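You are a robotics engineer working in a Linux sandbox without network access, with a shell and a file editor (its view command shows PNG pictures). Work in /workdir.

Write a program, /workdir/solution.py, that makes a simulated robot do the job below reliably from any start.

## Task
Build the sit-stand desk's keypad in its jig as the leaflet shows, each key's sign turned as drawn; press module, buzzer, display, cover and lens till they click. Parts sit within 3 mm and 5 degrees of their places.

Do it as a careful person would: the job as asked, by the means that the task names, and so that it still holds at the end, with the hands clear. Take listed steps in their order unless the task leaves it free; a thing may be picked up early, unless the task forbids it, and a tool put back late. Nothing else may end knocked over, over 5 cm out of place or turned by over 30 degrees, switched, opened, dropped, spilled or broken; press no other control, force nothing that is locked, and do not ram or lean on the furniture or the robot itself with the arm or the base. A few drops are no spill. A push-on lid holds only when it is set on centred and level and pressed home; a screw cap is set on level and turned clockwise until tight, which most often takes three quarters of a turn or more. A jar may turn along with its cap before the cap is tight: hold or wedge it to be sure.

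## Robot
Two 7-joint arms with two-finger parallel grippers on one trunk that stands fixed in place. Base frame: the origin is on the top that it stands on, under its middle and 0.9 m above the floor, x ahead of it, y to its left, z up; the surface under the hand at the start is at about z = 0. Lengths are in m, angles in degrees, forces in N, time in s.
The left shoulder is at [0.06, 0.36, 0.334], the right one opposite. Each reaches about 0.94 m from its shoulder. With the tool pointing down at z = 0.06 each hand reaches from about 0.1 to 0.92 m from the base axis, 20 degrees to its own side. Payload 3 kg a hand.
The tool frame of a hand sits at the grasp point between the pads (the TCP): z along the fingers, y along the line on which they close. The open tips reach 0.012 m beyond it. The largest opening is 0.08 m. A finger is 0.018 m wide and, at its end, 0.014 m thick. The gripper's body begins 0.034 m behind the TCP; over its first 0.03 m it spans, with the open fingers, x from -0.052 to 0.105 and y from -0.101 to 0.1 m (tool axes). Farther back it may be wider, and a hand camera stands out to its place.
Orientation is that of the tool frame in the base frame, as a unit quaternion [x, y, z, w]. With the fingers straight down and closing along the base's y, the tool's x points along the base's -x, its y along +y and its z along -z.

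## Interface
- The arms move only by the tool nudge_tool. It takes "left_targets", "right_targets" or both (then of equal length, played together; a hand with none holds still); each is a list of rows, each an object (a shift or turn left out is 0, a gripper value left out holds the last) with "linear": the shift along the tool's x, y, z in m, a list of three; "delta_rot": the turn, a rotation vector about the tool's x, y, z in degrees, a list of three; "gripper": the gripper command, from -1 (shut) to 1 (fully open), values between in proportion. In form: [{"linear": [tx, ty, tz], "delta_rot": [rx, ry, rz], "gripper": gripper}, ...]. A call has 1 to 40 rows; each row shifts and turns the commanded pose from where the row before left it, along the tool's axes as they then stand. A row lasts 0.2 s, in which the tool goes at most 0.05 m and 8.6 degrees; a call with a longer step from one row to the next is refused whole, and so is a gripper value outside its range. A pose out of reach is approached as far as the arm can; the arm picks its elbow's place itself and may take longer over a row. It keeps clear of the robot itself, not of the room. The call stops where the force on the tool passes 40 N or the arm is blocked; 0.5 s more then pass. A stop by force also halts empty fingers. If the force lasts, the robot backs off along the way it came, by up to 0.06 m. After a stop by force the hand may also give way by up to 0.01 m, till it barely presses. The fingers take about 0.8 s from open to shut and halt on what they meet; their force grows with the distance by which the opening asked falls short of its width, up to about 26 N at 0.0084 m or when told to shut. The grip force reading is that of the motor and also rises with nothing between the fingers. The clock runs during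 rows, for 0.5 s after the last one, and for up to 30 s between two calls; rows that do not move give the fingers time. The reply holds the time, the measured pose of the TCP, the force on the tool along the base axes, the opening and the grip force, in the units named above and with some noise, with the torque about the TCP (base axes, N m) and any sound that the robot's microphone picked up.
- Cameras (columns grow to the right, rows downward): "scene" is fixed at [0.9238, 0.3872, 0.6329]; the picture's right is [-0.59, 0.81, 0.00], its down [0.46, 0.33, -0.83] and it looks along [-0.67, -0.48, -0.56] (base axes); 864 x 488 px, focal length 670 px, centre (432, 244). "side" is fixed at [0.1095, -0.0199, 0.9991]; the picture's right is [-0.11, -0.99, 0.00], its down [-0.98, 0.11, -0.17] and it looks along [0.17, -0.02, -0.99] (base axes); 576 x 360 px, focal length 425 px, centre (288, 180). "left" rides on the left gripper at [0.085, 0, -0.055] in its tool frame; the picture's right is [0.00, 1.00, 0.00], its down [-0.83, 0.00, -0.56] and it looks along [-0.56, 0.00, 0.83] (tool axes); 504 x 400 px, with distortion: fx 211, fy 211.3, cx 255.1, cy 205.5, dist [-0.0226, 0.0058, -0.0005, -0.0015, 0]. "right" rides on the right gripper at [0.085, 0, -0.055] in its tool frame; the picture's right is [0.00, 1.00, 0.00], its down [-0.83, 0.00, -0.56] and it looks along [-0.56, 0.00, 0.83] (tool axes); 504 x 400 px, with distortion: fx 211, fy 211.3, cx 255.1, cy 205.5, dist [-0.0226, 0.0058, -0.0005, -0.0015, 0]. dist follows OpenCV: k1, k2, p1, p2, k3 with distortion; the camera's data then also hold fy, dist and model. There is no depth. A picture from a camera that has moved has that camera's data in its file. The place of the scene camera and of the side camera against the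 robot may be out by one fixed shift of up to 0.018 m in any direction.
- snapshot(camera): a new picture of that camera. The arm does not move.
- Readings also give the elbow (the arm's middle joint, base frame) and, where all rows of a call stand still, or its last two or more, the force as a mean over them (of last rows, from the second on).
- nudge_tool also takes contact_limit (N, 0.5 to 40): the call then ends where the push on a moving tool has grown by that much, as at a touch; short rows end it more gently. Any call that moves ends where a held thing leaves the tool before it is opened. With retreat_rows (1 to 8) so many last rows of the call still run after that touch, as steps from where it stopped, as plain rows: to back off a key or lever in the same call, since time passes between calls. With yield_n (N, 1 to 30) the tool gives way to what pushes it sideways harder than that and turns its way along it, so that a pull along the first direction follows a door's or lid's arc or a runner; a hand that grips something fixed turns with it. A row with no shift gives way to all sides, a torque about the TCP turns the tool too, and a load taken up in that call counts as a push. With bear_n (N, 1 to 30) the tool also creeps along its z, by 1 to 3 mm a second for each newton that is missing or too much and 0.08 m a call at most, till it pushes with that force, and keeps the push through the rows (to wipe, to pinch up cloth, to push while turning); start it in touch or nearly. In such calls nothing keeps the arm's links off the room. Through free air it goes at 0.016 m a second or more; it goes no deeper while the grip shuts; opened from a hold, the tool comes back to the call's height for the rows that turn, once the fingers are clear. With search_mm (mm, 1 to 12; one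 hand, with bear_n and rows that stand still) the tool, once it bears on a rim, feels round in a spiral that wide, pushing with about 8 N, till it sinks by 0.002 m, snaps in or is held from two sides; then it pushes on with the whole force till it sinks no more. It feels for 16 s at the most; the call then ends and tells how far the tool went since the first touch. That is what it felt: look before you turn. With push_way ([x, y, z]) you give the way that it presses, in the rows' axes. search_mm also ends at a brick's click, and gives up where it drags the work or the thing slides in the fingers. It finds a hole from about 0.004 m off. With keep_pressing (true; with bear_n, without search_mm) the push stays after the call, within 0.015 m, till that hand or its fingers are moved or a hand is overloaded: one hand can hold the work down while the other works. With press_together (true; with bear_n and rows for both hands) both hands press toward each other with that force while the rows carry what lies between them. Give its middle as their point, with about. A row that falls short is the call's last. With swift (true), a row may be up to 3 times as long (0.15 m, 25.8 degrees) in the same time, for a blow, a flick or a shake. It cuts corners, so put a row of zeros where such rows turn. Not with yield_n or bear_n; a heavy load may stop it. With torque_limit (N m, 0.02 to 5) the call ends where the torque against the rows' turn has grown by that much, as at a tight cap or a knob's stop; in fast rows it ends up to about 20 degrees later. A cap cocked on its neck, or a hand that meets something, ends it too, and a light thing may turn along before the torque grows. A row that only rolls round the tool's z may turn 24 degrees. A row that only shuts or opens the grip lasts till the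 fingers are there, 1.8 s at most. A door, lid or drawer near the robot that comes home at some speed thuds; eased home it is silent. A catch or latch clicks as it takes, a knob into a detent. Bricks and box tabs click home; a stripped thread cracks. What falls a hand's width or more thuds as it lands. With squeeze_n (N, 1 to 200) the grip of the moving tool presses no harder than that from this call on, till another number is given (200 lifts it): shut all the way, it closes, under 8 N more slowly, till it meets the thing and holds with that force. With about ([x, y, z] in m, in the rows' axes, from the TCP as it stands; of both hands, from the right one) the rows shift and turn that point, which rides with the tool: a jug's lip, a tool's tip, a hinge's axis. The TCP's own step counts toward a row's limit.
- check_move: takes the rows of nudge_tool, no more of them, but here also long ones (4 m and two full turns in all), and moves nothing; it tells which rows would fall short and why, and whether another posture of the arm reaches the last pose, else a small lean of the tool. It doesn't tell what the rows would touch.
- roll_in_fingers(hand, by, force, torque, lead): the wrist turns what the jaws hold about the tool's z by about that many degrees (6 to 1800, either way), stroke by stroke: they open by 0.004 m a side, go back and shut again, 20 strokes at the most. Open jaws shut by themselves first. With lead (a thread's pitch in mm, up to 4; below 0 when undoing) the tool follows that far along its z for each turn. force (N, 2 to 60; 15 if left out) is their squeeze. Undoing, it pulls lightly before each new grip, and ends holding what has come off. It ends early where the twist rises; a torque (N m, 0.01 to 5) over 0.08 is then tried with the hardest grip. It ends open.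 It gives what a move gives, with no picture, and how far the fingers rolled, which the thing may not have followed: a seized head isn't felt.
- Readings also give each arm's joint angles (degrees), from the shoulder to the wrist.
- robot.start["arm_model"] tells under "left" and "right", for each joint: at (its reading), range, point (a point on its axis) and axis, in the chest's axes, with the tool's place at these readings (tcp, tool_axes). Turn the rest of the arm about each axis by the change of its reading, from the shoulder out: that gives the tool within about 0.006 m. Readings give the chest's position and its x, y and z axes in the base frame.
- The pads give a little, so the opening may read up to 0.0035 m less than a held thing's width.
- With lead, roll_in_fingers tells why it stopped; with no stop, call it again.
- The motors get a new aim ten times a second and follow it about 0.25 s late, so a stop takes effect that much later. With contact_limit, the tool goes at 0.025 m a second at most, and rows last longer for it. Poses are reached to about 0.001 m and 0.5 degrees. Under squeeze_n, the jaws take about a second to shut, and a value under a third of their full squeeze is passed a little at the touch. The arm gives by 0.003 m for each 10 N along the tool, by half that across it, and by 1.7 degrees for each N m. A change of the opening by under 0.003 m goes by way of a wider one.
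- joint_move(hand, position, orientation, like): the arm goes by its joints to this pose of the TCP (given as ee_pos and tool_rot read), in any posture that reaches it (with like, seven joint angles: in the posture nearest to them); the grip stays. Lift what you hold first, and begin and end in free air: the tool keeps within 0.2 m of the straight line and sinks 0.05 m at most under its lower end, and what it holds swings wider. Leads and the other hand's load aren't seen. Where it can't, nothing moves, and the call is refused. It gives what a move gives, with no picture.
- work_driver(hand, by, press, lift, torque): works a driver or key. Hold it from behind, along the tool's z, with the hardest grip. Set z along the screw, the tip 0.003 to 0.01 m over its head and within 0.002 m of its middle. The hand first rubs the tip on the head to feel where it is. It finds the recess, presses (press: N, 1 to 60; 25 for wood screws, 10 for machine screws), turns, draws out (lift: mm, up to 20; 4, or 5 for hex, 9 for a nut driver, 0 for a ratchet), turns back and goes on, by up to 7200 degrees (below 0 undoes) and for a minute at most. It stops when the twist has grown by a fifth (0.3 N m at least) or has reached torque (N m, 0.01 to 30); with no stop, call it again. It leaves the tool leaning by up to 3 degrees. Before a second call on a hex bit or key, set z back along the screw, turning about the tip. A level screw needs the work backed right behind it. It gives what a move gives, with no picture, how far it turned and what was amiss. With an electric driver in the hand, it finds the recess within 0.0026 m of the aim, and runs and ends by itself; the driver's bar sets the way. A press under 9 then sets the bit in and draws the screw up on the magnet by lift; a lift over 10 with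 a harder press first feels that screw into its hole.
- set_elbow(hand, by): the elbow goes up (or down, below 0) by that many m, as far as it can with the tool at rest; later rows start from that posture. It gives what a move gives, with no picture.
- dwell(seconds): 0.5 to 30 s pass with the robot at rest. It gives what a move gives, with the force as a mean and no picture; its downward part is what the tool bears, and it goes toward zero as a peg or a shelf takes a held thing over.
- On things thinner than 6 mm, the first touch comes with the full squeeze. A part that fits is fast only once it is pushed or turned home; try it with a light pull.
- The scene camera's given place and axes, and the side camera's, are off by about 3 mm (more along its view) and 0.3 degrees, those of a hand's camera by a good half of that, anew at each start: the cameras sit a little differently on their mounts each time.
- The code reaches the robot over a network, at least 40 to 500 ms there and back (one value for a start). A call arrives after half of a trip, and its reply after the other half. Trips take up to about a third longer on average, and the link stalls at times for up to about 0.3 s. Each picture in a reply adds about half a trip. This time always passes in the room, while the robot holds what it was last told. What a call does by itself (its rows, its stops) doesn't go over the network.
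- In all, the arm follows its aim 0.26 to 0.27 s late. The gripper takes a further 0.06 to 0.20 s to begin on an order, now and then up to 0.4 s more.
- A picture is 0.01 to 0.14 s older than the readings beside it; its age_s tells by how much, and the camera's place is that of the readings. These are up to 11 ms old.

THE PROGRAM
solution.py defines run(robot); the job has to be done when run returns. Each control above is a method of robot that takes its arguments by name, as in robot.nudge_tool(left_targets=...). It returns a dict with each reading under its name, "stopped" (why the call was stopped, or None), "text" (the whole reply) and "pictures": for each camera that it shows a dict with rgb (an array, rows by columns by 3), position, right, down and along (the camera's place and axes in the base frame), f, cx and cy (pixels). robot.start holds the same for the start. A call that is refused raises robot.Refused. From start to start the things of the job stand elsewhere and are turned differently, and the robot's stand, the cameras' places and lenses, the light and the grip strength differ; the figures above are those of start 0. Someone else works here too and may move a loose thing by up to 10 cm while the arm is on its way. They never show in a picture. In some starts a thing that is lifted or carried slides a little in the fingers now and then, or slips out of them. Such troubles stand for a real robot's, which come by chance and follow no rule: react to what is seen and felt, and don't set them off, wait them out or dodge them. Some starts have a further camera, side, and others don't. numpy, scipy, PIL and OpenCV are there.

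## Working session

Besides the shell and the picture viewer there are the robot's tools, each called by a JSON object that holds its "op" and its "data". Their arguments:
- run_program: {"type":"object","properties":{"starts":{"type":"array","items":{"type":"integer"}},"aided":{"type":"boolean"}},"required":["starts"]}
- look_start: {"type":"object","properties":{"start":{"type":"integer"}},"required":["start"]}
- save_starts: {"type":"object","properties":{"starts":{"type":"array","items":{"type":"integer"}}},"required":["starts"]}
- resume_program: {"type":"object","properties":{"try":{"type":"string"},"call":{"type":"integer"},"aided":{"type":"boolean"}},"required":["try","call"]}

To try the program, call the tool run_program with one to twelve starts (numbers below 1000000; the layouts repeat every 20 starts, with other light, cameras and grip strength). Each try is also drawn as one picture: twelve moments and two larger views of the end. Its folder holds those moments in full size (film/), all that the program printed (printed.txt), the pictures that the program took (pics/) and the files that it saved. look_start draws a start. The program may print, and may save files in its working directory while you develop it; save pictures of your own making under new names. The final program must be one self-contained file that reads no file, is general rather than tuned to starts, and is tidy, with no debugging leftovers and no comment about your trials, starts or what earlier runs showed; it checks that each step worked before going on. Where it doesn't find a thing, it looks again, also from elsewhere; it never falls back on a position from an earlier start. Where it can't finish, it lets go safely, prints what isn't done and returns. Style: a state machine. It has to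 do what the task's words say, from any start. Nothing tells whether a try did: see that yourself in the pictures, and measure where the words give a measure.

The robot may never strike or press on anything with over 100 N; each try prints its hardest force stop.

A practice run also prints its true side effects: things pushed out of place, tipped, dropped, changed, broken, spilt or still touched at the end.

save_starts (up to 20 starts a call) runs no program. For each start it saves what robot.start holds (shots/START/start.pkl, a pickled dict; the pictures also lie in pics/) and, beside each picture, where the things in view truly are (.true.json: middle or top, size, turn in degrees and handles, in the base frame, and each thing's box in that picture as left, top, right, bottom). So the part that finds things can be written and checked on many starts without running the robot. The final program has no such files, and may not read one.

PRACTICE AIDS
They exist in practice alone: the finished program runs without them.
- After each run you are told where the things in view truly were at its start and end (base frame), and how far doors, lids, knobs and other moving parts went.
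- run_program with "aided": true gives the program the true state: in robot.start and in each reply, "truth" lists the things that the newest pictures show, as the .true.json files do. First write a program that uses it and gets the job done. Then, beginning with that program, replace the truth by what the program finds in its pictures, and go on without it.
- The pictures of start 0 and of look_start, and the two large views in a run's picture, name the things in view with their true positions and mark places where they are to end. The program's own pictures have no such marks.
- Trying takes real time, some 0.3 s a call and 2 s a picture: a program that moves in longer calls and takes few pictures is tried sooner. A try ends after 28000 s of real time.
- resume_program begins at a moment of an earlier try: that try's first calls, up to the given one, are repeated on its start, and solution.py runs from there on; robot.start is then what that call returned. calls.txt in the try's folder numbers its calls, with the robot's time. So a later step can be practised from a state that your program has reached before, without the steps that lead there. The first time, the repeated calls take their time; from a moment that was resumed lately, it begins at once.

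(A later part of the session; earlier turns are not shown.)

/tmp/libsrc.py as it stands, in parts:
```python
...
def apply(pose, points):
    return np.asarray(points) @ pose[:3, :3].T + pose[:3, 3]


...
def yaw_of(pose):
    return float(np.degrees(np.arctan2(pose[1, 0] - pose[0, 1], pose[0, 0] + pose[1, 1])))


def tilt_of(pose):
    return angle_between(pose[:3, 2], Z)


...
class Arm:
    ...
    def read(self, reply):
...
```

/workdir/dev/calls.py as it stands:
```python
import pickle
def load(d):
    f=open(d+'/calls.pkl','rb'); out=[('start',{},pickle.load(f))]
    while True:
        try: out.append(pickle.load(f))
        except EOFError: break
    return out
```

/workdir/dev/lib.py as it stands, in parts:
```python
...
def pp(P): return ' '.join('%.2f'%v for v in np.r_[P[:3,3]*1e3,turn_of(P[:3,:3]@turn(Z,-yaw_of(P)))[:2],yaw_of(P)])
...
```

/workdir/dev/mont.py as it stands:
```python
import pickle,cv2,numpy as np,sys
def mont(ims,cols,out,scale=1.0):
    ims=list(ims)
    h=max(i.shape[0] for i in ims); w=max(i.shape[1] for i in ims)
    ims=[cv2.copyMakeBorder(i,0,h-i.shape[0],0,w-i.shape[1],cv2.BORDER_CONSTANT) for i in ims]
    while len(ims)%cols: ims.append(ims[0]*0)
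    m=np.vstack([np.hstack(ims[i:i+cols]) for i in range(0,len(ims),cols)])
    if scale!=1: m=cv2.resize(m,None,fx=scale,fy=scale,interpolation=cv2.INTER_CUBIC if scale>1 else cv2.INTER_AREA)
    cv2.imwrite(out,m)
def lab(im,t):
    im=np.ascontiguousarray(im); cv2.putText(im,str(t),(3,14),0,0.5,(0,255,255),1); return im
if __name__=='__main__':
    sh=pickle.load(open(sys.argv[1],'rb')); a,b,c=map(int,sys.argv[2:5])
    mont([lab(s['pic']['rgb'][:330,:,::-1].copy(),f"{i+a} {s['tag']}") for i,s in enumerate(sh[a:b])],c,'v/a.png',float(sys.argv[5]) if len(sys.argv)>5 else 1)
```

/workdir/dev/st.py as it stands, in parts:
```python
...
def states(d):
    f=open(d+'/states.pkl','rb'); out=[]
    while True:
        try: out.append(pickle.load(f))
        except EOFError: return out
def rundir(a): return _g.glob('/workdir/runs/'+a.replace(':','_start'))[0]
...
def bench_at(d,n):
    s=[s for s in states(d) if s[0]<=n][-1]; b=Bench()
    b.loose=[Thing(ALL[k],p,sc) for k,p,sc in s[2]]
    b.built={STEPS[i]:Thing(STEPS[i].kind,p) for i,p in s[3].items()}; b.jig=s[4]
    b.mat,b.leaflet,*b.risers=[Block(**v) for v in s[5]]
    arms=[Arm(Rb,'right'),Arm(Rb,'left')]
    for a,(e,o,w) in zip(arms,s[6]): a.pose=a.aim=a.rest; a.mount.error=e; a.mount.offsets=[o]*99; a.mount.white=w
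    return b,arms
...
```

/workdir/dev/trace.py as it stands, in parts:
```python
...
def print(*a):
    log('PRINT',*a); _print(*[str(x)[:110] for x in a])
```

```bash
cd /workdir && cat src/c_vision.py src/d_search.py
```

```text
# ---------------------------------------------------------------- pictures and edge fitting

CAMERA = make_pose((0.085, 0, -0.055), turn(Y, -34.25) @ turn(Z, 90))
FULL_OPENING = 0.08
TIP = 12 * MM


def finger_blocks(opening):
    """The two fingers in the tool frame."""
    inner = opening / MM / 2
    return [Block.of((-wide, wide), (side * (inner + near), side * (inner + far)), span)
            for wide, near, far, span in ((9, 0, 14, (-7, 12)), (10, 6, 21, (-18, -3)), (11, 8, 28, (-34, -18)))
            for side in (-1, 1)]


@dataclass
class Mount:
    """What is known of one hand camera's errors."""
    error: np.ndarray = field(default_factory=lambda: np.zeros(7))      # shift, turn and scale in its own frame
    offsets: list = field(default_factory=list)                         # its stated places against the tool's
    white: np.ndarray = field(default_factory=lambda: np.ones(3))       # the table's colour in its pictures

    def balance(self, views):
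        pixels = np.concatenate([view.rgb[:250:5, ::5].reshape(-1, 3) for view in views])
        by_blue = pixels[np.argsort(pixels[:, 2] / (pixels[:, 0] + 1))]
        self.white = np.median(by_blue[len(pixels) // 12:len(pixels) // 3], axis=0)


def likeness(rgb, colour):
    """From 0 to 1: how much white-balanced pixels look like a colour, in shade or with some gloss."""
    rgb = np.maximum(rgb, 0) + 0.02
    hue = np.stack([np.log(rgb[..., 0] / rgb[..., 1]), np.log(rgb[..., 2] / rgb[..., 1])], -1)
    strength = np.hypot(*colour[:2])
    along = np.array(colour[:2]) / strength
    return np.exp(-((hue @ along - strength) / (0.08 + 0.35 * strength)) ** 2
                  - ((hue @ [-along[1], along[0]]) / (0.07 + 0.15 * strength)) ** 2
                  - ((np.log(rgb.mean(-1)) - colour[2]) / 0.8) ** 2)


def grain_of(rgb, faint):
    """Each spot's edge direction as a doubled angle, with a strength that levels off at 1."""
    tone = np.log(np.maximum(rgb, 0) + 0.1).astype(np.float32)
    slope = cv2.Sobel(tone, -1, 1, 0, scale=1 / 8) + 1j * cv2.Sobel(tone, -1, 0, 1, scale=1 / 8)
    doubled = (slope ** 2).sum(-1)
    doubled /= np.abs(doubled) + faint ** 2
    return np.stack([doubled.real, doubled.imag], -1)


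class View:
    """One picture of a hand camera, with the pose of the tool that carried it."""

    def __init__(self, picture, tool, opening, mount):
        self.rgb = cv2.GaussianBlur(np.asarray(picture['rgb'], np.float32), (0, 0), 0.5)
        axes = Rotation.from_matrix(np.c_[picture['right'], picture['down'], picture['along']])
        self.stated = make_pose(picture['position'], axes.as_matrix())
        self.focal = np.array([picture['f'], picture.get('fy', picture['f'])])
        self.centre = np.array([picture['cx'], picture['cy']])
        self.distortion = np.array(picture.get('dist', np.zeros(5)), float)
        self.mount = mount
        mount.offsets.append(self.stated[:3, 3] - (tool @ CAMERA)[:3, 3])
        self.remount()
        self.open = np.zeros(self.rgb.shape[:2], np.uint8)
        self.open[4:-4, 4:-4] = 1
        for block in [*finger_blocks(opening), Block.of((-24, 22), (-102, 102), (-60, -34))]:
            outline = self.project(block.at(self.tool, 1.0 * MM).skin(0.03))
            cv2.fillConvexPoly(self.open, cv2.convexHull(outline.round().astype(np.int32)), 0)

    def remount(self):
        """Takes over what the mount knows by now."""
        error, nominal = self.mount.error, shifted(self.stated, -np.median(self.mount.offsets, axis=0))
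        self.tool = nominal @ inverse(CAMERA)
        self.camera = nominal @ make_pose(error[:3], turn(error[3:6]))
        self.eye = self.camera[:3, 3]
        self.zoom = 1 + error[6]

    @cached_property
    def grain(self):
        return grain_of(self.rgb / self.mount.white, 0.12)

    def project(self, points):
        local = (np.asarray(points) - self.eye) @ self.camera[:3, :3]
        depth = np.maximum(local[..., 2], 1e-3)
        x, y = np.clip(local[..., 0] / depth, -3, 3), np.clip(local[..., 1] / depth, -3, 3)
        k1, k2, p1, p2, k3 = self.distortion
        r2 = np.minimum(x * x + y * y, 3)
        radial = 1 + r2 * (k1 + r2 * (k2 + r2 * k3))
        bent = np.stack([x * radial + 2 * p1 * x * y + p2 * (r2 + 2 * x * x),
                         y * radial + p1 * (r2 + 2 * y * y) + 2 * p2 * x * y], -1)
        return bent * self.focal * self.zoom + self.centre

    def rays(self, pixels):
        plain = (np.asarray(pixels, float).reshape(-1, 1, 2) - self.centre) / (self.focal * self.zoom)
        ideal = cv2.undistortPoints(plain, np.eye(3), self.distortion)[:, 0]
        return unit(np.c_[ideal, np.ones(len(ideal))] @ self.camera[:3, :3].T)

    def sample(self, pixels):
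        pixels = np.asarray(pixels, np.float32)
        return cv2.remap(self.rgb, pixels[..., 0], pixels[..., 1], cv2.INTER_CUBIC, None, cv2.BORDER_REPLICATE)

    def colours(self, points):
        pixels = self.project(points if points.ndim == 3 else points[None])
        return self.sample(pixels).reshape(points.shape) / self.mount.white

    def shows(self, points, blocks=()):
        pixels = np.clip(self.project(points).round().astype(int), 0, np.array(self.open.shape[::-1]) - 1)
        shown = self.open[pixels[..., 1], pixels[..., 0]] > 0
        for block in blocks:
            shown &= ~block.hides(points, self.eye)
        return shown

    def outline(self, shape, pose, blocks):
        """A shape's edge points that show in the picture, their pixels and the way the edges run there."""
        points, tangents = shape.seen_from(apply(inverse(pose), self.eye))
        shown = self.shows(apply(pose, points), blocks)
        pixels = self.project(apply(pose, points[shown]))
        return points[shown], pixels, unit(self.project(apply(pose, (points + 1e-4 * tangents)[shown])) - pixels)

    def find_edges(self, pixels, along, reach):
        """Looks across each model edge: where the picture's edge lies, its normal and its strength."""
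        normals = np.c_[-along[:, 1], along[:, 0]]
        steps = np.arange(-reach - 1, reach + 1.01, 0.25)
        across = pixels[:, None] + normals[:, None] * steps[:, None]
        profile = sum(self.sample(across + k * along[:, None]) for k in (-1, 0, 1)) / 3
        slope = np.linalg.norm(profile[:, 4:] - profile[:, :-4], axis=2)
        before, middle, after = slope[:, :-2], slope[:, 1:-1], slope[:, 2:]
        steps = steps[3:-3]
        peaks = np.where((middle > before) & (middle >= after), middle, 0)
        best = np.arange(len(pixels)), (np.sqrt(peaks) * np.exp(-(steps / reach) ** 2)).argmax(1)
        bend = np.minimum(before[best] - 2 * middle[best] + after[best], -1e-6)
        offsets = steps[best[1]] + 0.25 * np.clip(0.5 * (before[best] - after[best]) / bend, -1, 1)
        return pixels + normals * offsets[:, None], normals, peaks[best]


@dataclass
class Fit:
    pose: np.ndarray
    score: float
    count: int

    @property
    def evidence(self):
        """Grows with each edge point that is found and falls with each one that is missing."""
        return self.count * (self.score - 0.3)


def slide(shape, start, views, reach, blocks=(), axes=(X, Y)):
    """Tries all shifts along two axes up to a reach, for where the pictures' edges run most like the shape's."""
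    centre = apply(start, shape.centre)
    step = min(np.linalg.norm(view.eye - centre) / view.focal[0] for view in views)
    ticks = np.linspace(-reach, reach, 2 * int(reach / step) + 1)
    shifts = np.stack(np.meshgrid(ticks, ticks), -1).reshape(-1, 2) @ axes
    total, count = np.zeros(len(shifts)), 0
    for view in views:
        _, pixels, along = view.outline(shape, start, blocks)
        if len(pixels):
            moved = pixels + (view.project(centre + shifts) - view.project(centre))[:, None]
            doubled = -(along @ [1, 1j]) ** 2
            grain = cv2.remap(view.grain, moved.astype(np.float32), None, cv2.INTER_LINEAR)
            total += grain.reshape(len(shifts), -1) @ np.c_[doubled.real, doubled.imag].ravel()
            count += len(pixels)
    return Fit(shifted(start, shifts[total.argmax()]), total.max() / max(count, 1), count)


def fit_shape(shape, start, views, freedom, reaches=(5, 3, 2, 1.5), blocks=(), axes=np.eye(3), mount=None):
    """Moves a shape until its edges lie on the pictures' edges.

    freedom holds how far it may plausibly be from start: three shifts (mm) and three turns
    (degrees) along axes. If mount is given, the camera's mount is fitted too.
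    The score is the share of the edge points that found a clear edge right under them;
    it is less if those of one direction found none.
    """
    scale = np.r_[np.array(freedom[:3]) * MM, freedom[3:]]
    if mount is not None:
        scale = np.r_[scale, [3 * MM] * 3, [0.3] * 3, 0.002]
        first_error = mount.error
    pivot = apply(start, shape.centre)

    def pose_for(state):
        change = state * scale
        if mount is not None:
            mount.error = first_error + change[6:]
            for view in views:
                view.remount()
        rotation = turn(axes @ change[3:6])
        return make_pose(pivot - rotation @ pivot + axes @ change[:3], rotation) @ start

    def misses(state):
        pose = pose_for(state)
        return np.concatenate([((view.project(apply(pose, points)) - found) * normals).sum(1)
                               for view, points, found, normals in matches])

    state = np.zeros(len(scale))
    for reach in reaches:
        pose, matches, strengths = pose_for(state), [], []
        for view in views:
            points, pixels, along = view.outline(shape, pose, blocks)
            if len(points):
                found, normals, strength = view.find_edges(pixels, along, reach)
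                matches.append((view, points, found, normals))
                strengths.append(strength)
        if not matches:
            return Fit(pose, 0.0, 0)
        trust = np.clip((np.concatenate(strengths) - 2) / 8, 0, 1)
        miss = misses(state)
        slopes = np.stack([(misses(state + step) - miss) / 1e-3 for step in 1e-3 * np.eye(len(state))], 1)
        change = np.zeros(len(state))
        for width in (reach / 2, reach / 3, reach / 4, reach / 4):
            weights = trust / (1 + ((miss + slopes @ change) / width) ** 2) / (2 * width) ** 2
            weighted = slopes.T * weights
            change = -np.linalg.solve(weighted @ slopes + np.eye(len(state)), weighted @ miss + state)
        state = state + change
    found = trust * np.exp(-(misses(state) / 0.8) ** 2)
    ways = (np.concatenate([match[3] for match in matches]) @ [[1, 0.7, 0, -0.7], [0, 0.7, 1, 0.7]]) ** 4
    weakest = ((found @ ways + 1) / (ways.sum(0) + 1)).min()
    return Fit(pose_for(state), float(min(found.mean(), weakest + 0.25)), len(found))


# ---------------------------------------------------------------- finding things in pictures

CUBE_TURNS = Rotation.create_group('O').as_matrix().round()
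LEAFLET_SIZE = (420, 320)


@dataclass(eq=False)
class Thing:
    kind: Kind
    pose: np.ndarray
    score: float = 0.0

    @property
    def centre(self):
        return apply(self.pose, self.kind.shape.centre)

    def blocks(self, grow=0.0):
        return self.kind.shape.blocks_at(self.pose, grow)

    def distance_to(self, other):
        points = np.r_[apply(self.pose, self.kind.shape.skin), [self.centre]]
        return min(block.distance(points).min() for block in other.blocks())

    def overlaps(self, other):
        return min(self.distance_to(other), other.distance_to(self)) < -2.5 * MM


class TopView:
    """Pictures laid flat on one level; each spot comes from the picture that sees it most steeply."""
    CELL = 1.5 * MM
    FLATTEST = 0.55

    def __init__(self, views, level, around=None, reach=0.22):
        middles = np.array([view.eye[:2] for view in views] if around is None else [around[:2]])
        self.level = level
        self.low = np.maximum(middles.min(0) - reach, (0.06, -0.57))
        high = np.minimum(middles.max(0) + reach, (0.6, 0.57))
        xs, ys = (np.arange(a, b, self.CELL) for a, b in zip(self.low, high))
        points = np.stack(np.broadcast_arrays(xs[None], ys[:, None], level), -1)
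        self.rgb = np.ones(points.shape, np.float32)
        self.grain = np.zeros((*points.shape[:2], 2), np.float32)
        self.eyes = np.zeros(points.shape) + Z
        steepest = np.full(points.shape[:2], self.FLATTEST)
        for view in views:
            shown = cv2.erode(view.shows(points).astype(np.uint8), np.ones((3, 3)))
            steep = shown * unit(view.eye - points)[..., 2]
            rgb, better = view.colours(points).astype(np.float32), steep > steepest
            self.rgb[better], self.eyes[better], steepest[better] = rgb[better], view.eye, steep[better]
            self.grain[better] = grain_of(rgb, 0.1)[better]
        self.grain = cv2.GaussianBlur(self.grain, (0, 0), 0.7)
        self.seen = steepest > self.FLATTEST

    def place(self, cells):
        return self.low + np.asarray(cells) * self.CELL

    def match(self, shape, rotation):
        """For each spot, how well the shape's outline fits with its centre there."""
        points, tangents = shape.seen_from(shape.centre + rotation.T @ [0.02, 0.02, 1])
        cells = np.round((points - shape.centre) @ rotation[:2].T / self.CELL).astype(int)
        doubled = -(tangents @ rotation[:2].T @ [1, 1j]) ** 2
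        reach = np.abs(cells).max(0)
        stencil = np.zeros(2 * reach[::-1] + 1, complex)
        np.add.at(stencil, tuple((cells + reach).T[::-1]), doubled / np.abs(doubled).sum())
        return sum(cv2.filter2D(self.grain[..., i], -1, part.astype(np.float32), borderType=cv2.BORDER_CONSTANT)
                   for i, part in enumerate((stencil.real, stencil.imag)))

    def candidates(self, kind, rest, count, taken=()):
        """The likeliest sightings (eye, point, rotation) of a thing that lies with one of its sides up."""
        size, upright = np.abs(rest) @ kind.shape.size, rest[2, 2] > 0.5
        if not kind.small:
            period = kind.period
        elif upright and abs(size[0] - size[1]) < MM:
            period = 90 if kind.period else 1
        else:
            period = 180
        yaws = np.arange(0, period, min(15, 0.4 / size[:2].max()))
        matches = np.array([self.match(kind.shape, turn(Z, yaw) @ rest) for yaw in yaws])
        width = int(size[:2].min() / self.CELL) | 1
        colour = cv2.blur(cv2.dilate(likeness(self.rgb, kind.colour).astype(np.float32), np.ones((5, 5))), (width, width))
        score = matches.max(0) * np.sqrt(np.clip(colour / 0.5, 0.1, 1))
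        for block in taken:
            outline = (block.skin(0.01)[:, :2] - self.low) / self.CELL
            cv2.fillConvexPoly(score, cv2.convexHull(outline.round().astype(np.int32)), 0)
        peaks = np.argwhere((score == cv2.dilate(score, np.ones((width, width)))) & (score > 0.08))
        peaks = sorted(peaks, key=lambda cell: -score[tuple(cell)])[:count]
        doubts = (0, 90) if not upright and abs(size[0] - size[1]) < 3 * MM else (0,)
        return [(self.eyes[row, column], np.r_[self.place((column, row)), self.level],
                 turn(Z, yaws[matches[:, row, column].argmax()] + more) @ rest)
                for row, column in peaks for more in doubts]


def locate_mat(views):
    top = TopView(views, MAT_TOP)
    mask = ((likeness(top.rgb, MAT_COLOUR) > 0.4) & top.seen).astype(np.uint8)
    _, labels, stats, _ = cv2.connectedComponentsWithStats(cv2.morphologyEx(mask, cv2.MORPH_OPEN, np.ones((5, 5))))
    large = 1 + np.flatnonzero(stats[1:, cv2.CC_STAT_AREA] * top.CELL ** 2 > 0.04 ** 2)
    if not len(large):
        return None
    centre, size, yaw = cv2.minAreaRect(np.argwhere(np.isin(labels, large))[:, ::-1].astype(np.float32))
    return Block(flat_pose([*top.place(centre), MAT_TOP - 1], yaw), np.r_[(np.array(size) + 1) * top.CELL / 2, 1])


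def locate_leaflet(first, second):
    """The leaflet's stand as a block behind its printed face, from two pictures of it."""
    sift = cv2.SIFT_create(contrastThreshold=0.015)
    (spots1, marks1), (spots2, marks2) = (
        sift.detectAndCompute(cv2.cvtColor(view.rgb, cv2.COLOR_RGB2GRAY).astype(np.uint8), view.open)
        for view in (first, second))
    pairs = [a for a, b in cv2.BFMatcher().knnMatch(marks1, marks2, k=2) if a.distance < 0.85 * b.distance]
    rays1 = first.rays([spots1[pair.queryIdx].pt for pair in pairs])
    rays2 = second.rays([spots2[pair.trainIdx].pt for pair in pairs])
    across, base = np.cross(rays1, rays2), second.eye - first.eye
    lengths = (np.cross(base, rays2) * across).sum(1) / ((across ** 2).sum(1) + 1e-12)
    points = first.eye + rays1 * lengths[:, None]
    points = points[(np.abs(unit(across) @ base) < 3 * MM) & (lengths > 0) & (lengths < 0.7) & (points[:, 2] > 0.03)]
    if len(points) < 12:
        return None
    triples = points[np.random.default_rng(0).integers(len(points), size=(500, 3))]
    normals = unit(np.cross(triples[:, 1] - triples[:, 0], triples[:, 2] - triples[:, 0]))
    near = np.abs(normals @ points.T - (normals * triples[:, 0]).sum(1, keepdims=True)) < 3 * MM
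    face = points[near[(near.sum(1) * (np.abs(normals[:, 0]) > 0.5)).argmax()]]
    if len(face) < 12:
        return None
    normal = np.linalg.svd(face - face.mean(0))[2][2]
    normal *= np.sign(normal[0])
    sideways = unit(np.cross(Z, normal))
    pose = make_pose(face.mean(0), np.c_[normal, sideways, np.cross(normal, sideways)])
    span = apply(inverse(pose), face)[:, 1] / MM
    foot = -pose[2, 3] / pose[2, 2] / MM
    width, height = LEAFLET_SIZE
    return Block.of((0, 100), (span.max() - width, span.min() + width), (foot, foot + height)).at(pose)


def rests_of(kind):
    """The ways in which a thing can lie, the flat one first."""
    if not kind.small:
        return [np.eye(3)]
    square = abs(kind.shape.size[0] - kind.shape.size[1]) < MM
    return [np.eye(3), turn(X, 90)] + ([] if square else [turn(Y, 90)])


@cache
def lookalikes(kind):
    """The turns that leave a thing's rough outline as it is, but not the thing itself."""
    found = []
    for rotation in sorted(CUBE_TURNS, key=lambda r: -np.trace(r) - 10 * r[2, 2]):
        same_outline = abs(rotation[2, 2]) == 1 and np.allclose(np.abs(rotation) @ kind.shape.size, kind.shape.size)
        is_new = all((other.T @ rotation)[2, 2] < 1 or wrap(yaw_of(other.T @ rotation), kind.period or 90)
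                     for other in found)
        if same_outline and is_new and (rotation[2, 2] > 0 or kind.small or kind is FRAME):
            found.append(rotation)
    return found


def colour_share(kind, pose, views, blocks=()):
    """From 0 to 1: how well the better half of a thing's surface shows its colour."""
    points = apply(pose, kind.body.at(np.eye(4), -min(1.2 * MM, kind.body.half.min())).skin(kind.body.half.max() / 4))
    shares = []
    for view in views:
        shown = points[view.shows(points, blocks)]
        if len(shown) > 5:
            values = np.sort(likeness(view.colours(shown), kind.colour))
            shares.append(values[len(values) // 2:].mean())
    return max(shares, default=0.0)


def best_views(point, views, count=3):
    shown = [view for view in views if view.shows(point + 5 * MM * np.array([X, -X, Y, -Y])).all()]
    return sorted(shown, key=lambda view: np.linalg.norm(view.eye - point))[:count]


def lies_flat(pose):
    return np.abs(pose[2, :3]).max() > 0.999


def recognise(kind, starts, views, blocks=(), reach=6 * MM):
    """The thing of a kind that best explains the pictures near some rough poses."""
    shape = kind.shape
    slid = [slide(shape, shape.turned(start, rotation), views, reach, blocks)
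            for start in starts for rotation in lookalikes(kind)]
    fits = [fit_shape(shape, rough.pose, views,
                      (2, 2, 0.2, 0.02, 0.02, 6) if lies_flat(rough.pose) else (2, 2, 1.5, 6, 6, 6), (3, 2, 1.5), blocks)
            for rough in sorted(slid, key=lambda fit: -fit.evidence)[:6]]
    fit = max(fits, key=lambda fit: fit.evidence * (1.1 if lies_flat(fit.pose) else 1))
    freer = fit_shape(shape, fit.pose, views, (1, 1, 1, 4, 4, 3), (2, 1.5), blocks)
    if freer.score > fit.score + 0.06:
        fit = freer
    return Thing(kind, fit.pose, fit.score * min(1.0, 0.3 + 1.4 * colour_share(kind, fit.pose, views, blocks)))
```

```bash
cd /workdir && cat dev/st.py dev/p1.py dev/trace.py dev/recorder.py dev/mk.sh dev/build.sh dev/summ.py dev/ed.py dev/cl.py
```

```text
# bench from a run's states.pkl
exec(open('/workdir/dev/lib.py').read())
from calls import load
ALL={s.kind.name:s.kind for s in STEPS}
def states(d):
    f=open(d+'/states.pkl','rb'); out=[]
    while True:
        try: out.append(pickle.load(f))
        except EOFError: return out
def rundir(a): return _g.glob('/workdir/runs/'+a.replace(':','_start'))[0]
class Rb: start=pickle.load(open('/workdir/shots/0/start.pkl','rb'))
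def bench_at(d,n):
    s=[s for s in states(d) if s[0]<=n][-1]; b=Bench()
    b.loose=[Thing(ALL[k],p,sc) for k,p,sc in s[2]]
    b.built={STEPS[i]:Thing(STEPS[i].kind,p) for i,p in s[3].items()}; b.jig=s[4]
    b.mat,b.leaflet,*b.risers=[Block(**v) for v in s[5]]
    arms=[Arm(Rb,'right'),Arm(Rb,'left')]
    for a,(e,o,w) in zip(arms,s[6]): a.pose=a.aim=a.rest; a.mount.error=e; a.mount.offsets=[o]*99; a.mount.white=w
    return b,arms
def view_at(c,i,arms):
    n,kw,r=c[i]; side=kw['camera']; j=max(k for k in range(i) if side+'_ee_pos' in c[k][2] and c[k][0]!='check_move')
    return View(r['pictures'][side],tool_of(c[j][2],side),c[j][2][side+'_opening'],arms[side=='left'].mount)
def why(b,pts,but=None):
    names={id(TABLE):'table',id(b.mat):'mat'}
    for i,bl in enumerate(b.obstacles(but)):
        d=bl.distance(pts)
        if d.min()<0.0004: print('    hits',names.get(id(bl),i),np.round(bl.pose[:3,3]*1e3),np.round(bl.half*1e3),'by %.1f'%(d.min()*1e3),'at',np.round(pts[d.argmin()]*1e3))
# offline planning on true layouts
exec(open('/workdir/dev/lib.py').read())
import json
KINDS={'circuit board':BOARD,'radio module':MODULE,'buzzer':BUZZER,'height display':DISPLAY,'key dome':DOME,'key frame':FRAME,'arrow keycap':ARROW,'sit keycap':SIT,'stand keycap':STAND,'keypad cover':COVER,'display lens':LENS}
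def true_things(s):
    T={}
    for f in _g.glob(f'/workdir/shots/{s}/pics/*.true.json'):
        for t in json.load(open(f))['things']:
            if t['name'] in KINDS: T[t['name'],tuple(t['centre'])]=t
    return list(T.values())
def bench_of(s):
    b=Bench(); T=true_things(s)
    bd=[t for t in T if t['name']=='circuit board'][0]['centre']
    b.jig=flat_pose((bd[0]-.18,bd[1]-.135,JIG_TOP),-90)
    b.mat=Block(flat_pose((b.jig[0,3]+0.09,b.jig[1,3],MAT_TOP-1),0),np.array([.16,.31,1.]))
    for t in T:
        k=KINDS[t['name']]
        b.loose.append(Thing(k,k.shape.resting(np.array(t['centre']),turn(Z,t['yaw']),t['foot_top_z'][0]+0.0008)))
    return b
class Rb: start=pickle.load(open('/workdir/shots/0/start.pkl','rb'))
arms=[Arm(Rb,'right'),Arm(Rb,'left')]
for a in arms: a.pose=a.aim=a.rest
if __name__=='__main__':
  for s in map(int,sys.argv[1:]):
    b=bench_of(s); pl=Planner(b,arms)
    for th in b.loose:
        r=np.hypot(th.centre[0]-.06,abs(th.centre[1])-.36)
        if r>0.2: continue
        step=next(st for st in STEPS if st.kind is th.kind); t0=time.time()
        out=[]
        for name,plans in(('direct',pl.direct_plans(step,[th])),('shift',pl.shifting_plans([th])),('aside',pl.shifting_plans([th],ASIDES))):
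            L=list(itertools.islice(plans,3))
            if L: out.append(name+' '+' '.join('%s:%.1f/e%.1f/p%.0f/o%.0f'%(p.arm.side[0],p.cost,p.arm.effort(p.grasp),tilt_of(p.grasp@make_pose(rotation=DOWN)),p.opening*1e3) for p in L[:2]))
            if L and L[0].arm.effort(L[0].grasp)<2.5: break
        print(s,th.kind.name,'r=%.3f'%r,' | '.join(out),'%.1fs'%(time.time()-t0))


# ================= development only: logs the states
def pp(P): return ' '.join('%.2f'%v for v in np.r_[P[:3,3]*1e3,turn_of(P[:3,:3]@turn(Z,-yaw_of(P)))[:2],yaw_of(P)])
def _wrap(cls,name,after=None,before=None):
    f=getattr(cls,name)
    def g(*a,**k):
        b=before(*a,**k) if before else None
        r=f(*a,**k)
        if after: after(r,b,*a,**k)
        return r
    setattr(cls,name,g)
def _state_before(name):
    def f(job):
        globals()['JOB']=job
        log(f'{name} #{REC._n} t={REC.clock} cpu={_time.process_time():.0f} {job.arm.side} {job.step.kind.name if job.step else ""}')
        if name in('CHOOSE_GRASP','NEXT_STEP'):
            _pickle.dump((REC._n,name,[(t.kind.name,t.pose,t.score) for t in job.bench.loose],{STEPS.index(s):t.pose for s,t in job.bench.built.items()},job.bench.jig,[vars(b) for b in (job.bench.mat,job.bench.leaflet,*job.bench.risers)],[(a.mount.error,np.median(a.mount.offsets,axis=0),a.mount.white) for a in job.arms]),_STATES); _STATES.flush()
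    return f
_STATES=open('states.pkl','wb')
for _s in State:
    if _s is not State.END: _wrap(Job,_s.name.lower(),before=_state_before(_s.name))
_wrap(Job,'choose_grasp',after=lambda r,b,j: r in(State.PICK,State.INSPECT) and log('   plan',j.plan.arm.side,j.plan.thing.kind.name,'direct' if j.plan.seat is not None else 'shift','cost %.1f'%j.plan.cost,'open %.0f'%(j.plan.opening*1e3),'grasp',pp(j.plan.grasp@make_pose(rotation=DOWN))))
_wrap(Job,'calibrate',after=lambda r,b,j: log('   jig',pp(r),j.arm.mount.error*[1e3,1e3,1e3,1,1,1,1e2]))
_wrap(Bench,'add',after=lambda r,b,s,t: log('   found',t.kind.name,pp(t.pose),'%.2f'%t.score))
_wrap(Bench,'measure',before=lambda s,t,v:t.pose,after=lambda r,b,s,t,v: log('   measure',t.kind.name,pp(t.pose),'%.2f'%t.score,'moved %.1f'%(np.linalg.norm(t.pose[:3,3]-b[:3,3])*1e3),len(v)))
_wrap(Bench,'drop_vanished',before=lambda s,v:list(s.loose),after=lambda r,b,s,v:[log('   vanished',t.kind.name,pp(t.pose)) for t in b if t not in s.loose])
_wrap(Bench,'measure_placed',after=lambda r,b,s,st,v: log('   placed',st.kind.name,pp(inverse(s.place_of(st))@r.pose),'%.2f'%r.score,len(v)))
_wrap(Bench,'line_up',after=lambda r,b,s,g,v,bl:[log('   guide',g.name,pp(inverse(s.jig)@t.pose)) for t in s.built.values() if t.kind is g])
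def _z(j):
    if j.held and j.plan.seat is not None and _STATE_NOW()=='insert': return pp(inverse(j.bench.place_of(j.step))@j.arm.pose@j.grip@inverse(j.plan.seat)@j.step.pose)
    return pp(j.arm.pose@make_pose(rotation=DOWN))
def _STATE_NOW():
    import sys
    f=sys._getframe()
    while f:
        if f.f_code.co_name=='insert': return 'insert'
        f=f.f_back
for _n in('feel','bear'):
    _wrap(Arm,_n,after=lambda r,b,a,*x,_n=_n,**k: log('  ',_n,r,x[0] if _n=='bear' else '',k or '',_z(JOB),a.force))
_wrap(Arm,'settle',after=lambda r,b,a,g,**k: log('   settle',np.round((a.pose[:3,3]-g[:3,3])*1e3,1),'%.1f'%gap_between(a.pose,g)[1]))
_wrap(Arm,'grip',after=lambda r,b,a: log('   closed %.1f'%(a.opening*1e3)))
_wrap(Job,'unwind',before=lambda j:(pp(j.arm.pose@make_pose(rotation=DOWN)),np.round(j.arm.joints)),after=lambda r,b,j: log('   unwound',j.arm.side,*b,'->',pp(j.arm.pose@make_pose(rotation=DOWN)),np.round(j.arm.joints)))
_fit=fit_shape
def fit_shape(shape,start,views,freedom,*a,**k):
    r=_fit(shape,start,views,freedom,*a,**k)
    if freedom[1]==0.2: _G.append((r,views[0]))
    return r
_G=[]
def _grip(r,b,j,v):
    if _G:
        for f in (_G[0][0],max((g[0] for g in _G[1:]),key=lambda f:f.score)):
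            c=j.held.kind.shape.centre; e=v.tool@j.grip
            log('   inhand',np.round(v.tool[:3,:3].T@(apply(f.pose,c)-apply(e,c))*1e3,1),np.round(v.tool[:3,:3].T@turn_of(f.pose[:3,:3]@e[:3,:3].T),1),'%.2f'%f.score,f.count)
    _G.clear()
_wrap(Job,'measure_held',after=_grip)
_print=print
def print(*a):
    log('PRINT',*a); _print(*[str(x)[:110] for x in a])


# ================= development only
import pickle as _pickle, traceback as _tb, time as _time
_LOG = open('log.txt', 'w', buffering=1) if not globals().get('_OFFLINE') else None
def log(*a):
    _print(*[np.round(x, 4).tolist() if isinstance(x, np.ndarray) else (round(float(x), 4) if isinstance(x, float) else x) for x in a], file=_LOG)
class _Rec:
    def __init__(s, robot):
        s._r = robot; s.start = robot.start; s.Refused = robot.Refused; s._n = 0; s.clock = 0
        s._f = open('calls.pkl', 'wb'); _pickle.dump(robot.start, s._f)
    def __getattr__(s, name):
        def call(**kw):
            r = getattr(s._r, name)(**kw); s._n += 1
            _pickle.dump((name, kw, r), s._f); s._f.flush()
            lines = [l for l in r['text'].split('\n') if not l.startswith(('left_', 'right_', 'chest', 'clock', 'taken', 'left joints', 'right joints'))]
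            lines = [l for l in lines if 'changed by as much' not in l and not l.startswith('stops so far')]
            if lines and name != 'snapshot' and not (name == 'check_move' and 'short' not in r['text']):
                log(f'   [{s._n} {name[:5]}]', ' | '.join(lines)[:(130 if name == 'check_move' else 260)])
            s.last = r; s.clock = r.get('clock', s.clock)
            if r.get('truth'): s.truth = r['truth']
            return r
        return call
_run = run
def run(robot):
    rec = _Rec(robot); t0 = _time.time(); c0 = _time.process_time()
    globals()['REC'] = rec
    try:
        _run(rec)
    except Exception:
        log(_tb.format_exc()); _print(_tb.format_exc()[-600:])
    log('real s', round(_time.time() - t0), 'cpu s', round(_time.process_time() - c0), 'calls', rec._n)
#!/bin/bash
cd /workdir; dev/build.sh src/[a-z]_*.py dev/trace.py dev/recorder.py
#!/bin/bash
# usage: build.sh [files after the library...]
cd /workdir; cat "$@" > solution.py; python3 -m py_compile solution.py && wc -l solution.py
# compact summary of runs: per step time, states, prints
import sys,re,glob
from collections import Counter
for d in [d for a in sys.argv[1:] for d in sorted(glob.glob(f'/workdir/runs/{a}*'))]:
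    L=open(d+'/log.txt').read().split('\n'); print('==',d.split('/')[-1],L[-2] if len(L)>1 else '')
    cur=None; out=[]
    for i,l in enumerate(L):
        m=re.match(r'([A-Z_]+) #(\d+) t=([\d.]+) cpu=\d+ (\w+) ?(.*)',l)
        if m:
            if m[1]=='NEXT_STEP' or cur is None:
                if cur: cur['t1']=float(m[3])
                cur=dict(t0=float(m[3]),t1=None,c=Counter(),name='survey',p=[],line=i+1,w=0,chk=0,placed=''); out.append(cur)
            elif m[5]: cur['name']=m[5]+'/'+m[4][0]
            cur['c'][m[1]]+=1; cur['t1']=float(m[3])
        elif cur:
            if l.startswith('PRINT'): cur['p'].append(f'L{i+1}:'+l[6:].split(': ',1)[-1][:48])
            elif l.startswith('   bear None 3'): cur['w']+=1
            elif l.startswith('   unwound'): cur['p'].append('unw')
            elif 'search_mm' in l: cur['w']+=10
            elif ' check]' in l: cur['chk']+=1
            elif l.startswith('Traceback'): cur['p'].append('CRASH '+' | '.join(x.strip() for x in L[i:] if x.strip())[-420:])
    s=[]
    for c in out:
        x={k:v for k,v in c['c'].items() if k in('SEARCH','LAY_DOWN','PRESS','RECOVER') or k in('INSPECT','INSERT','CARRY','SURVEY') and v>1}
        txt='%s %.0f'%(c['name'].replace('key ','').replace('circuit ','').replace('radio ','').replace(' key',''),c['t1']-c['t0'])+(' w%d'%c['w'] if c['w'] else '')+(' c%d'%c['chk'] if c['chk']>5 else '')
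        if x or c['p']: txt+=' [L%d '%c['line']+' '.join(f'{k[:5]}{v}' for k,v in x.items())+(' '+'; '.join(c['p'][:5]) if c['p'] else '')+']'
        s.append(txt)
    print('  '+', '.join(s))
def sub(path,old,new,count=1):
    s=open(path).read(); assert s.count(old)>=1,(path,old); open(path,'w').write(s.replace(old,new,count))
def between(path,a,b,new):
    s=open(path).read(); i=s.index(a); j=s.index(b,i+1) if b else len(s); open(path,'w').write(s[:i]+new+s[j:])
# prints calls: python3 dev/cl.py 018:26 213 218
exec(open('/workdir/dev/st.py').read())
c=load(rundir(sys.argv[1]))
for i in range(int(sys.argv[2]),int(sys.argv[3])+1):
    n,kw,r=c[i]; side='left' if 'left_targets' in kw or kw.get('hand')=='left' else 'right'
    if n=='snapshot': print(i,'snap',kw['camera']); continue
    rows=kw.get(side+'_targets',[]); o={k:v for k,v in kw.items() if 'targets' not in k}
    if n=='check_move': print(i,'check',len(rows),r['text'][:150]); continue
    print(i,n[:5],side[0],len(rows),o or '','g%.2f'%rows[0]['gripper'] if rows and 'gripper' in rows[0] else '','t%.1f'%r['clock'],pp(tool_of(r,side)@make_pose(rotation=DOWN)),'F',r[side+'_force'],'M',r[side+'_moment'],'o%.1f'%(r[side+'_opening']*1e3),r[side+'_finger_force'],[round(x) for x in r[side+'_joint angles']],(r.get('stopped') or '')[:50],r.get('heard') or '')
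```

```bash
cd /workdir && ls runs | tail -32 | tr '\n' ' ' && cat dev/lib.py && cat dev/k1.py | head -50 && cat > dev/q1.py <<'E'
exec(open('/workdir/dev/st.py').read())
for a in sys.argv[1:]:
    d=rundir(a); S=states(d); 
    print(a,[(s[0],len(s[3])) for s in S if s[1]=='NEXT_STEP'][-3:],[(s[0]) for s in S][-12:])
    b,arms=bench_at(d,S[-1][0]); n=[s for s in S if s[1]=='NEXT_STEP'][-1][0]; b,arms=bench_at(d,n)
    print('  jig',pp(b.jig),'mat',pp(b.mat.pose),np.round(b.mat.half[:2]*1e3),'leaf foot x',np.round(apply(b.leaflet.pose,-b.leaflet.half*[1,0,1])*1e3))
    print('  ','; '.join('%s %s t%.0f y%.0f'%(t.kind.name[:9],np.round(t.centre*1e3).astype(int).tolist(),tilt_of(t.pose),yaw_of(t.pose)) for t in b.loose))
E
python3 dev/q1.py 020:36 020:37 020:38 020:25 020:30 020:33 018:22 2>&1 | cut -c1-900
```

```text
018_start24 018_start25 018_start26 018_start27 018_start28 018_start29 018_start30 018_start31 019_start25 020_start22 020_start24 020_start29 020_start31 020_start32 020_start33 020_start34 020_start35 020_start36 020_start37 020_start38 020_start39 021_start0 021_start1 021_start2 021_start20 021_start21 021_start22 021_start23 021_start26 022_start1 022_start2 022_start22 # offline access to the program's library
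import glob as _g, pickle, sys, time
_OFFLINE=True
for _f in sorted(_g.glob('/workdir/src/[a-z]_*.py')):
    pass
_src=''.join(open(f).read() for f in sorted(_g.glob('/workdir/src/[a-z]_*.py')))
open('/tmp/libsrc.py','w').write(_src)
exec(compile(_src,'/tmp/libsrc.py','exec'))
sys.path.insert(0,'/workdir/dev')
from mont import mont, lab
NAMES={'circuit board':'board','radio module':'module','buzzer':'buzzer','height display':'display','key dome':'dome','key frame':'frame','arrow keycap':'arrow','sit keycap':'sit','stand keycap':'stand','keypad cover':'cover','display lens':'lens'}
def pp(P): return ' '.join('%.2f'%v for v in np.r_[P[:3,3]*1e3,turn_of(P[:3,:3]@turn(Z,-yaw_of(P)))[:2],yaw_of(P)])
def tool_of(r,side): return make_pose(r[side+'_ee_pos'],Rotation.from_quat(r[side+'_tool_rot']).as_matrix())
def draw(view,items,centre=None,half=45,z=5,gain=1.6,blocks=()):
    """items: list of (shape,pose). zoomed crop with the model's edge points"""
    c=view.project(np.array([items[0][1][:3,3] if centre is None else centre]))[0]
    hx,hy=(half,half) if np.isscalar(half) else half
    M=np.array([[z,0,hx*z-z*c[0]],[0,z,hy*z-z*c[1]]],float)
    im=cv2.convertScaleAbs(cv2.warpAffine(view.rgb[:,:,::-1].copy(),M,(int(2*hx*z),int(2*hy*z)),flags=cv2.INTER_CUBIC),alpha=gain)
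    for shape,pose in items:
        if shape is None: continue
        p,t=shape.seen_from(apply(inverse(pose),view.eye)); p=apply(pose,p)
        if not len(p): continue
        sh=view.shows(p,blocks)
        for (u,v),s in zip(view.project(p),sh):
            cv2.circle(im,(int(round((z*u+M[0,2]))),int(round(z*v+M[1,2]))),1,(0,0,255) if s else (255,0,0),-1)
    return im
exec(open('/workdir/dev/st.py').read())
import re
D=[x for f in _g.glob('/workdir/runs/021*/map.pkl') for x in pickle.load(open(f,'rb'))]
arms={s:Arm(Rb,s) for s in('left','right')}
def cls(t):
    if 'short' not in t: return 'ok'
    if 'another posture' in t: return 'other'
    if 'no clear posture' in t: return 'no'
    return '?'
020:36 [(102, 0)] [102, 102, 111]
  jig 200.46 0.14 16.00 0.00 0.00 -90.13 mat 285.75 0.00 -991.00 0.00 0.00 90.00 [310. 140.] leaf foot x [481. -32.   0.]
   circuit b [380, 135, 18] t0 y-90; key frame [290, -48, 14] t0 y114; cover [380, -135, 16] t1 y-90; sit key [332, -267, 17] t0 y74; key dome [307, 115, 14] t0 y0; lens [290, -261, 20] t0 y90; stand key [247, -286, 17] t0 y11; display [311, 304, 14] t0 y172; key dome [203, 268, 14] t0 y-0; key dome [312, 203, 14] t0 y0; key dome [439, 29, 8] t90 y93; arrow key [291, -206, 17] t0 y-172; radio mod [183, 172, 14] t0 y82; buzzer [164, 279, 14] t0 y0
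020:37 [(126, 0), (160, 1)] [126, 126, 136, 160, 160, 172, 181, 194, 206, 218]
  jig 249.90 -50.19 16.00 0.00 0.00 -89.91 mat 335.25 -50.25 -991.00 0.00 0.00 90.00 [310. 139.] leaf foot x [519. -22.   0.]
   key frame [340, -15, 14] t0 y90; cover [430, -185, 15] t0 y-90; key dome [176, -112, 5] t173 y-165; lens [340, -312, 19] t0 y90; sit key [202, -347, 17] t0 y17; stand key [219, -227, 17] t0 y-122; key dome [195, 286, 5] t0 y0; key dome [393, 258, 14] t0 y-0; key dome [183, 11, 9] t88 y87; display [205, 159, 14] t0 y121; arrow key [305, -241, 17] t0 y59; arrow key [210, -296, 17] t0 y-23; radio mod [485, -25, 5] t0 y97; buzzer [201, 50, 14] t0 y0
020:38 [(126, 0)] [126, 126, 135]
  jig 250.13 49.72 16.00 0.00 0.00 -90.06 mat 335.25 49.50 -991.00 0.00 0.00 90.00 [311. 140.] leaf foot x [528.  42.   0.]
   key frame [340, 84, 14] t0 y90; circuit b [430, 184, 18] t0 y-90; cover [442, -56, 16] t0 y80; key dome [483, 194, 6] t1 y0; key dome [256, 260, 14] t0 y0; stand key [220, -162, 17] t0 y-108; display [315, 238, 14] t0 y16; lens [340, -213, 20] t0 y90; sit key [281, -192, 17] t0 y-33; key dome [381, 188, 14] t0 y0; key dome [346, 369, 9] t91 y-1; radio mod [202, 310, 14] t0 y70; arrow key [305, -94, 17] t0 y-63; arrow key [359, -150, 17] t0 y-92; buzzer [252, 347, 14] t0 y0
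Traceback (most recent call last):
  File "/workdir/dev/q1.py", line 3, in <module>
    d=rundir(a); S=states(d);
  File "<string>", line 10, in rundir
IndexError: list index out of range
```

```bash
cd /workdir && python3 dev/q1.py 018:25 018:30 020:33 020:22 020:32 2>&1 | cut -c1-900; python3 dev/summ.py 020_start33 020_start22 020_start37 | cut -c1-900; cat dev/x22.py | head -60
```

```text
018:25 [(126, 0), (160, 1)] [126, 136, 160, 160, 161, 165, 240, 241, 315, 316, 390, 391]
  jig 250.01 50.16 16.00 0.00 0.00 -89.95 mat 335.25 50.25 -991.00 0.00 0.00 90.00 [310. 140.] leaf foot x [537. 103.   0.]
   key frame [342, 106, 14] t0 y108; cover [440, -148, 16] t0 y-100; key dome [487, 233, 6] t0 y0; key dome [389, 358, 14] t0 y0; key dome [204, 194, 14] t0 y0; lens [340, -212, 19] t0 y90; sit key [222, -268, 14] t21 y74; stand key [304, -308, 9] t0 y-161; key dome [334, 374, 9] t89 y-3; display [400, 315, 14] t0 y6; buzzer [340, 240, 14] t0 y0; radio mod [488, 201, 5] t0 y60; arrow key [344, -34, 17] t0 y-127; arrow key [276, -185, 17] t0 y10
018:30 [(208, 0), (242, 1), (324, 2)] [289, 324, 324, 331, 339, 344, 420, 427, 503, 508, 584, 591]
  jig 199.88 100.01 16.00 0.00 0.00 -90.12 mat 285.75 99.75 -991.00 0.00 0.00 90.00 [310. 140.] leaf foot x [471.  96.   0.]
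   cover [388, -169, 16] t0 y-75; key frame [287, 186, 15] t0 y91; lens [289, -162, 19] t0 y90; key dome [434, 77, 5] t0 y-0; key dome [358, 379, 14] t0 y-0; sit key [212, -220, 13] t22 y99; key dome [326, 267, 14] t0 y0; stand key [264, -85, 17] t0 y-16; key dome [270, 33, 14] t0 y0; arrow key [273, -265, 9] t0 y151; buzzer [156, 398, 14] t0 y0; arrow key [225, -174, 17] t0 y90; display [166, 248, 11] t9 y105
020:33 [(114, 0), (156, 1)] [114, 114, 128, 156, 156, 178, 200, 221, 226, 243, 266]
  jig 199.96 149.98 16.00 0.00 0.00 -90.16 mat 285.75 148.50 -991.00 0.00 0.00 0.00 [139. 310.] leaf foot x [476. 133.   0.]
   key frame [290, 185, 14] t0 y90; cover [380, 15, 16] t1 y-90; key dome [170, 444, 14] t0 y0; key dome [182, 351, 14] t0 y-0; key dome [120, 114, 5] t174 y90; key dome [122, 63, 5] t173 y-173; lens [290, -112, 19] t0 y89; stand key [191, -96, 17] t0 y-15; sit key [206, 4, 17] t0 y117; display [301, 453, 14] t0 y128; arrow key [375, 156, 17] t0 y-83; radio mod [156, 299, 14] t0 y34; arrow key [244, -129, 17] t0 y55; buzzer [225, 354, 14] t0 y0
020:22 [(311, 5), (382, 6), (440, 7)] [311, 320, 335, 345, 382, 382, 391, 406, 415, 440, 440, 449]
  jig 200.20 100.13 16.00 0.00 0.00 -90.07 mat 285.75 99.75 -991.00 0.00 0.00 90.00 [309. 140.] leaf foot x [469.  50.   0.]
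   key frame [312, 146, 14] t0 y92; cover [376, -137, 16] t1 y-82; key dome [450, 311, 6] t173 y-112; lens [290, -162, 19] t0 y90; sit key [244, -158, 17] t0 y95; stand key [302, -54, 17] t0 y-180; arrow key [203, -136, 17] t0 y-180; arrow key [433, 92, 15] t24 y19
020:32 [(682, 13), (729, 14), (771, 15)] [607, 621, 648, 648, 658, 682, 691, 703, 729, 729, 742, 771]
  jig 250.06 -49.72 16.00 0.00 0.00 -90.09 mat 335.25 -48.75 -991.00 0.00 0.00 90.00 [310. 140.] leaf foot x [526.  -7.   0.]
   
== 020_start33 real s 403 cpu s 45 calls 280
  survey 107, board/r 58 c8, module/l 139 c51 [L50 SEARC4 RECOV1 L61:there is no way to take it; unw; L75:there is no way to take it; unw; L96:stopped in row 19 (right hand): the arm was bloc]
== 020_start22 real s 719 cpu s 78 calls 481
  survey 108, board/r 58, module/r 35 c13, buzzer/r 32, display/r 34, dome/l 42, dome/l 79 [L159 INSPE2 LAY_D1 PRESS1], dome/l 58 [L202 INSPE2 LAY_D1], dome/l 68 [L239 LAY_D12 RECOV12 unw; L254:there is no free spot to lay it on; unw; L258:there is no free spot to lay it on; unw]
== 020_start37 real s 407 cpu s 65 calls 220
  survey 110, board/r 58, module/r 82 [L42 SEARC4 L45:there is no way to take it; unw; L55:there is no way to take it; unw; L61:there is no way to take it]

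def run(robot):
    import pickle
    rng=np.random.default_rng(int(robot.start['pictures']['scene']['rgb'].sum())%100000)
    job=Job(robot); job.clear_view(); out=[]
    for arm,n,opening in ((job.arms[1],110,0.022),(job.arms[1],30,0.06),(job.arms[0],50,0.022)):
        job.use(arm); job.unwind()
        arm.set_width(opening); pts=hand_points(opening); k=0
        while k<n:
            az=rng.uniform(-70,60); way=az+rng.uniform(-70,70); lean=rng.uniform(0,58) if rng.random()<0.4 else rng.uniform(35,58)
            twist=rng.choice([0,180])+(rng.uniform(-90,90) if rng.random()<0.25 else 0)
            R=turn(turn(Z,way)@Y,lean)@turn(Z,way+twist)@DOWN
            P=pts@R.T
            if P[:,2].argmin()>1500 and P[:,2].min()<-0.03: continue
            z=rng.choice([0.002,0.01,0.01,0.03])-P[:,2].min(); lo,hi=0.075,0.203; k+=1
            pose=lambda r: make_pose((0.06+r*np.cos(np.radians(az)),0.36+r*np.sin(np.radians(az)),z),R)
            for i in range(7):
                r=(lo+hi)/2
                t=robot.check_move(**{arm.side+'_targets':arm.rows(arm.aim,[pose(r)])})['text']
                if 'no clear posture' in t: lo=r
                else: hi=r
            out.append((arm.side,opening,pose((lo+hi)/2),hi))
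        pickle.dump(out,open('map.pkl','wb'))
    print(len(out))
```

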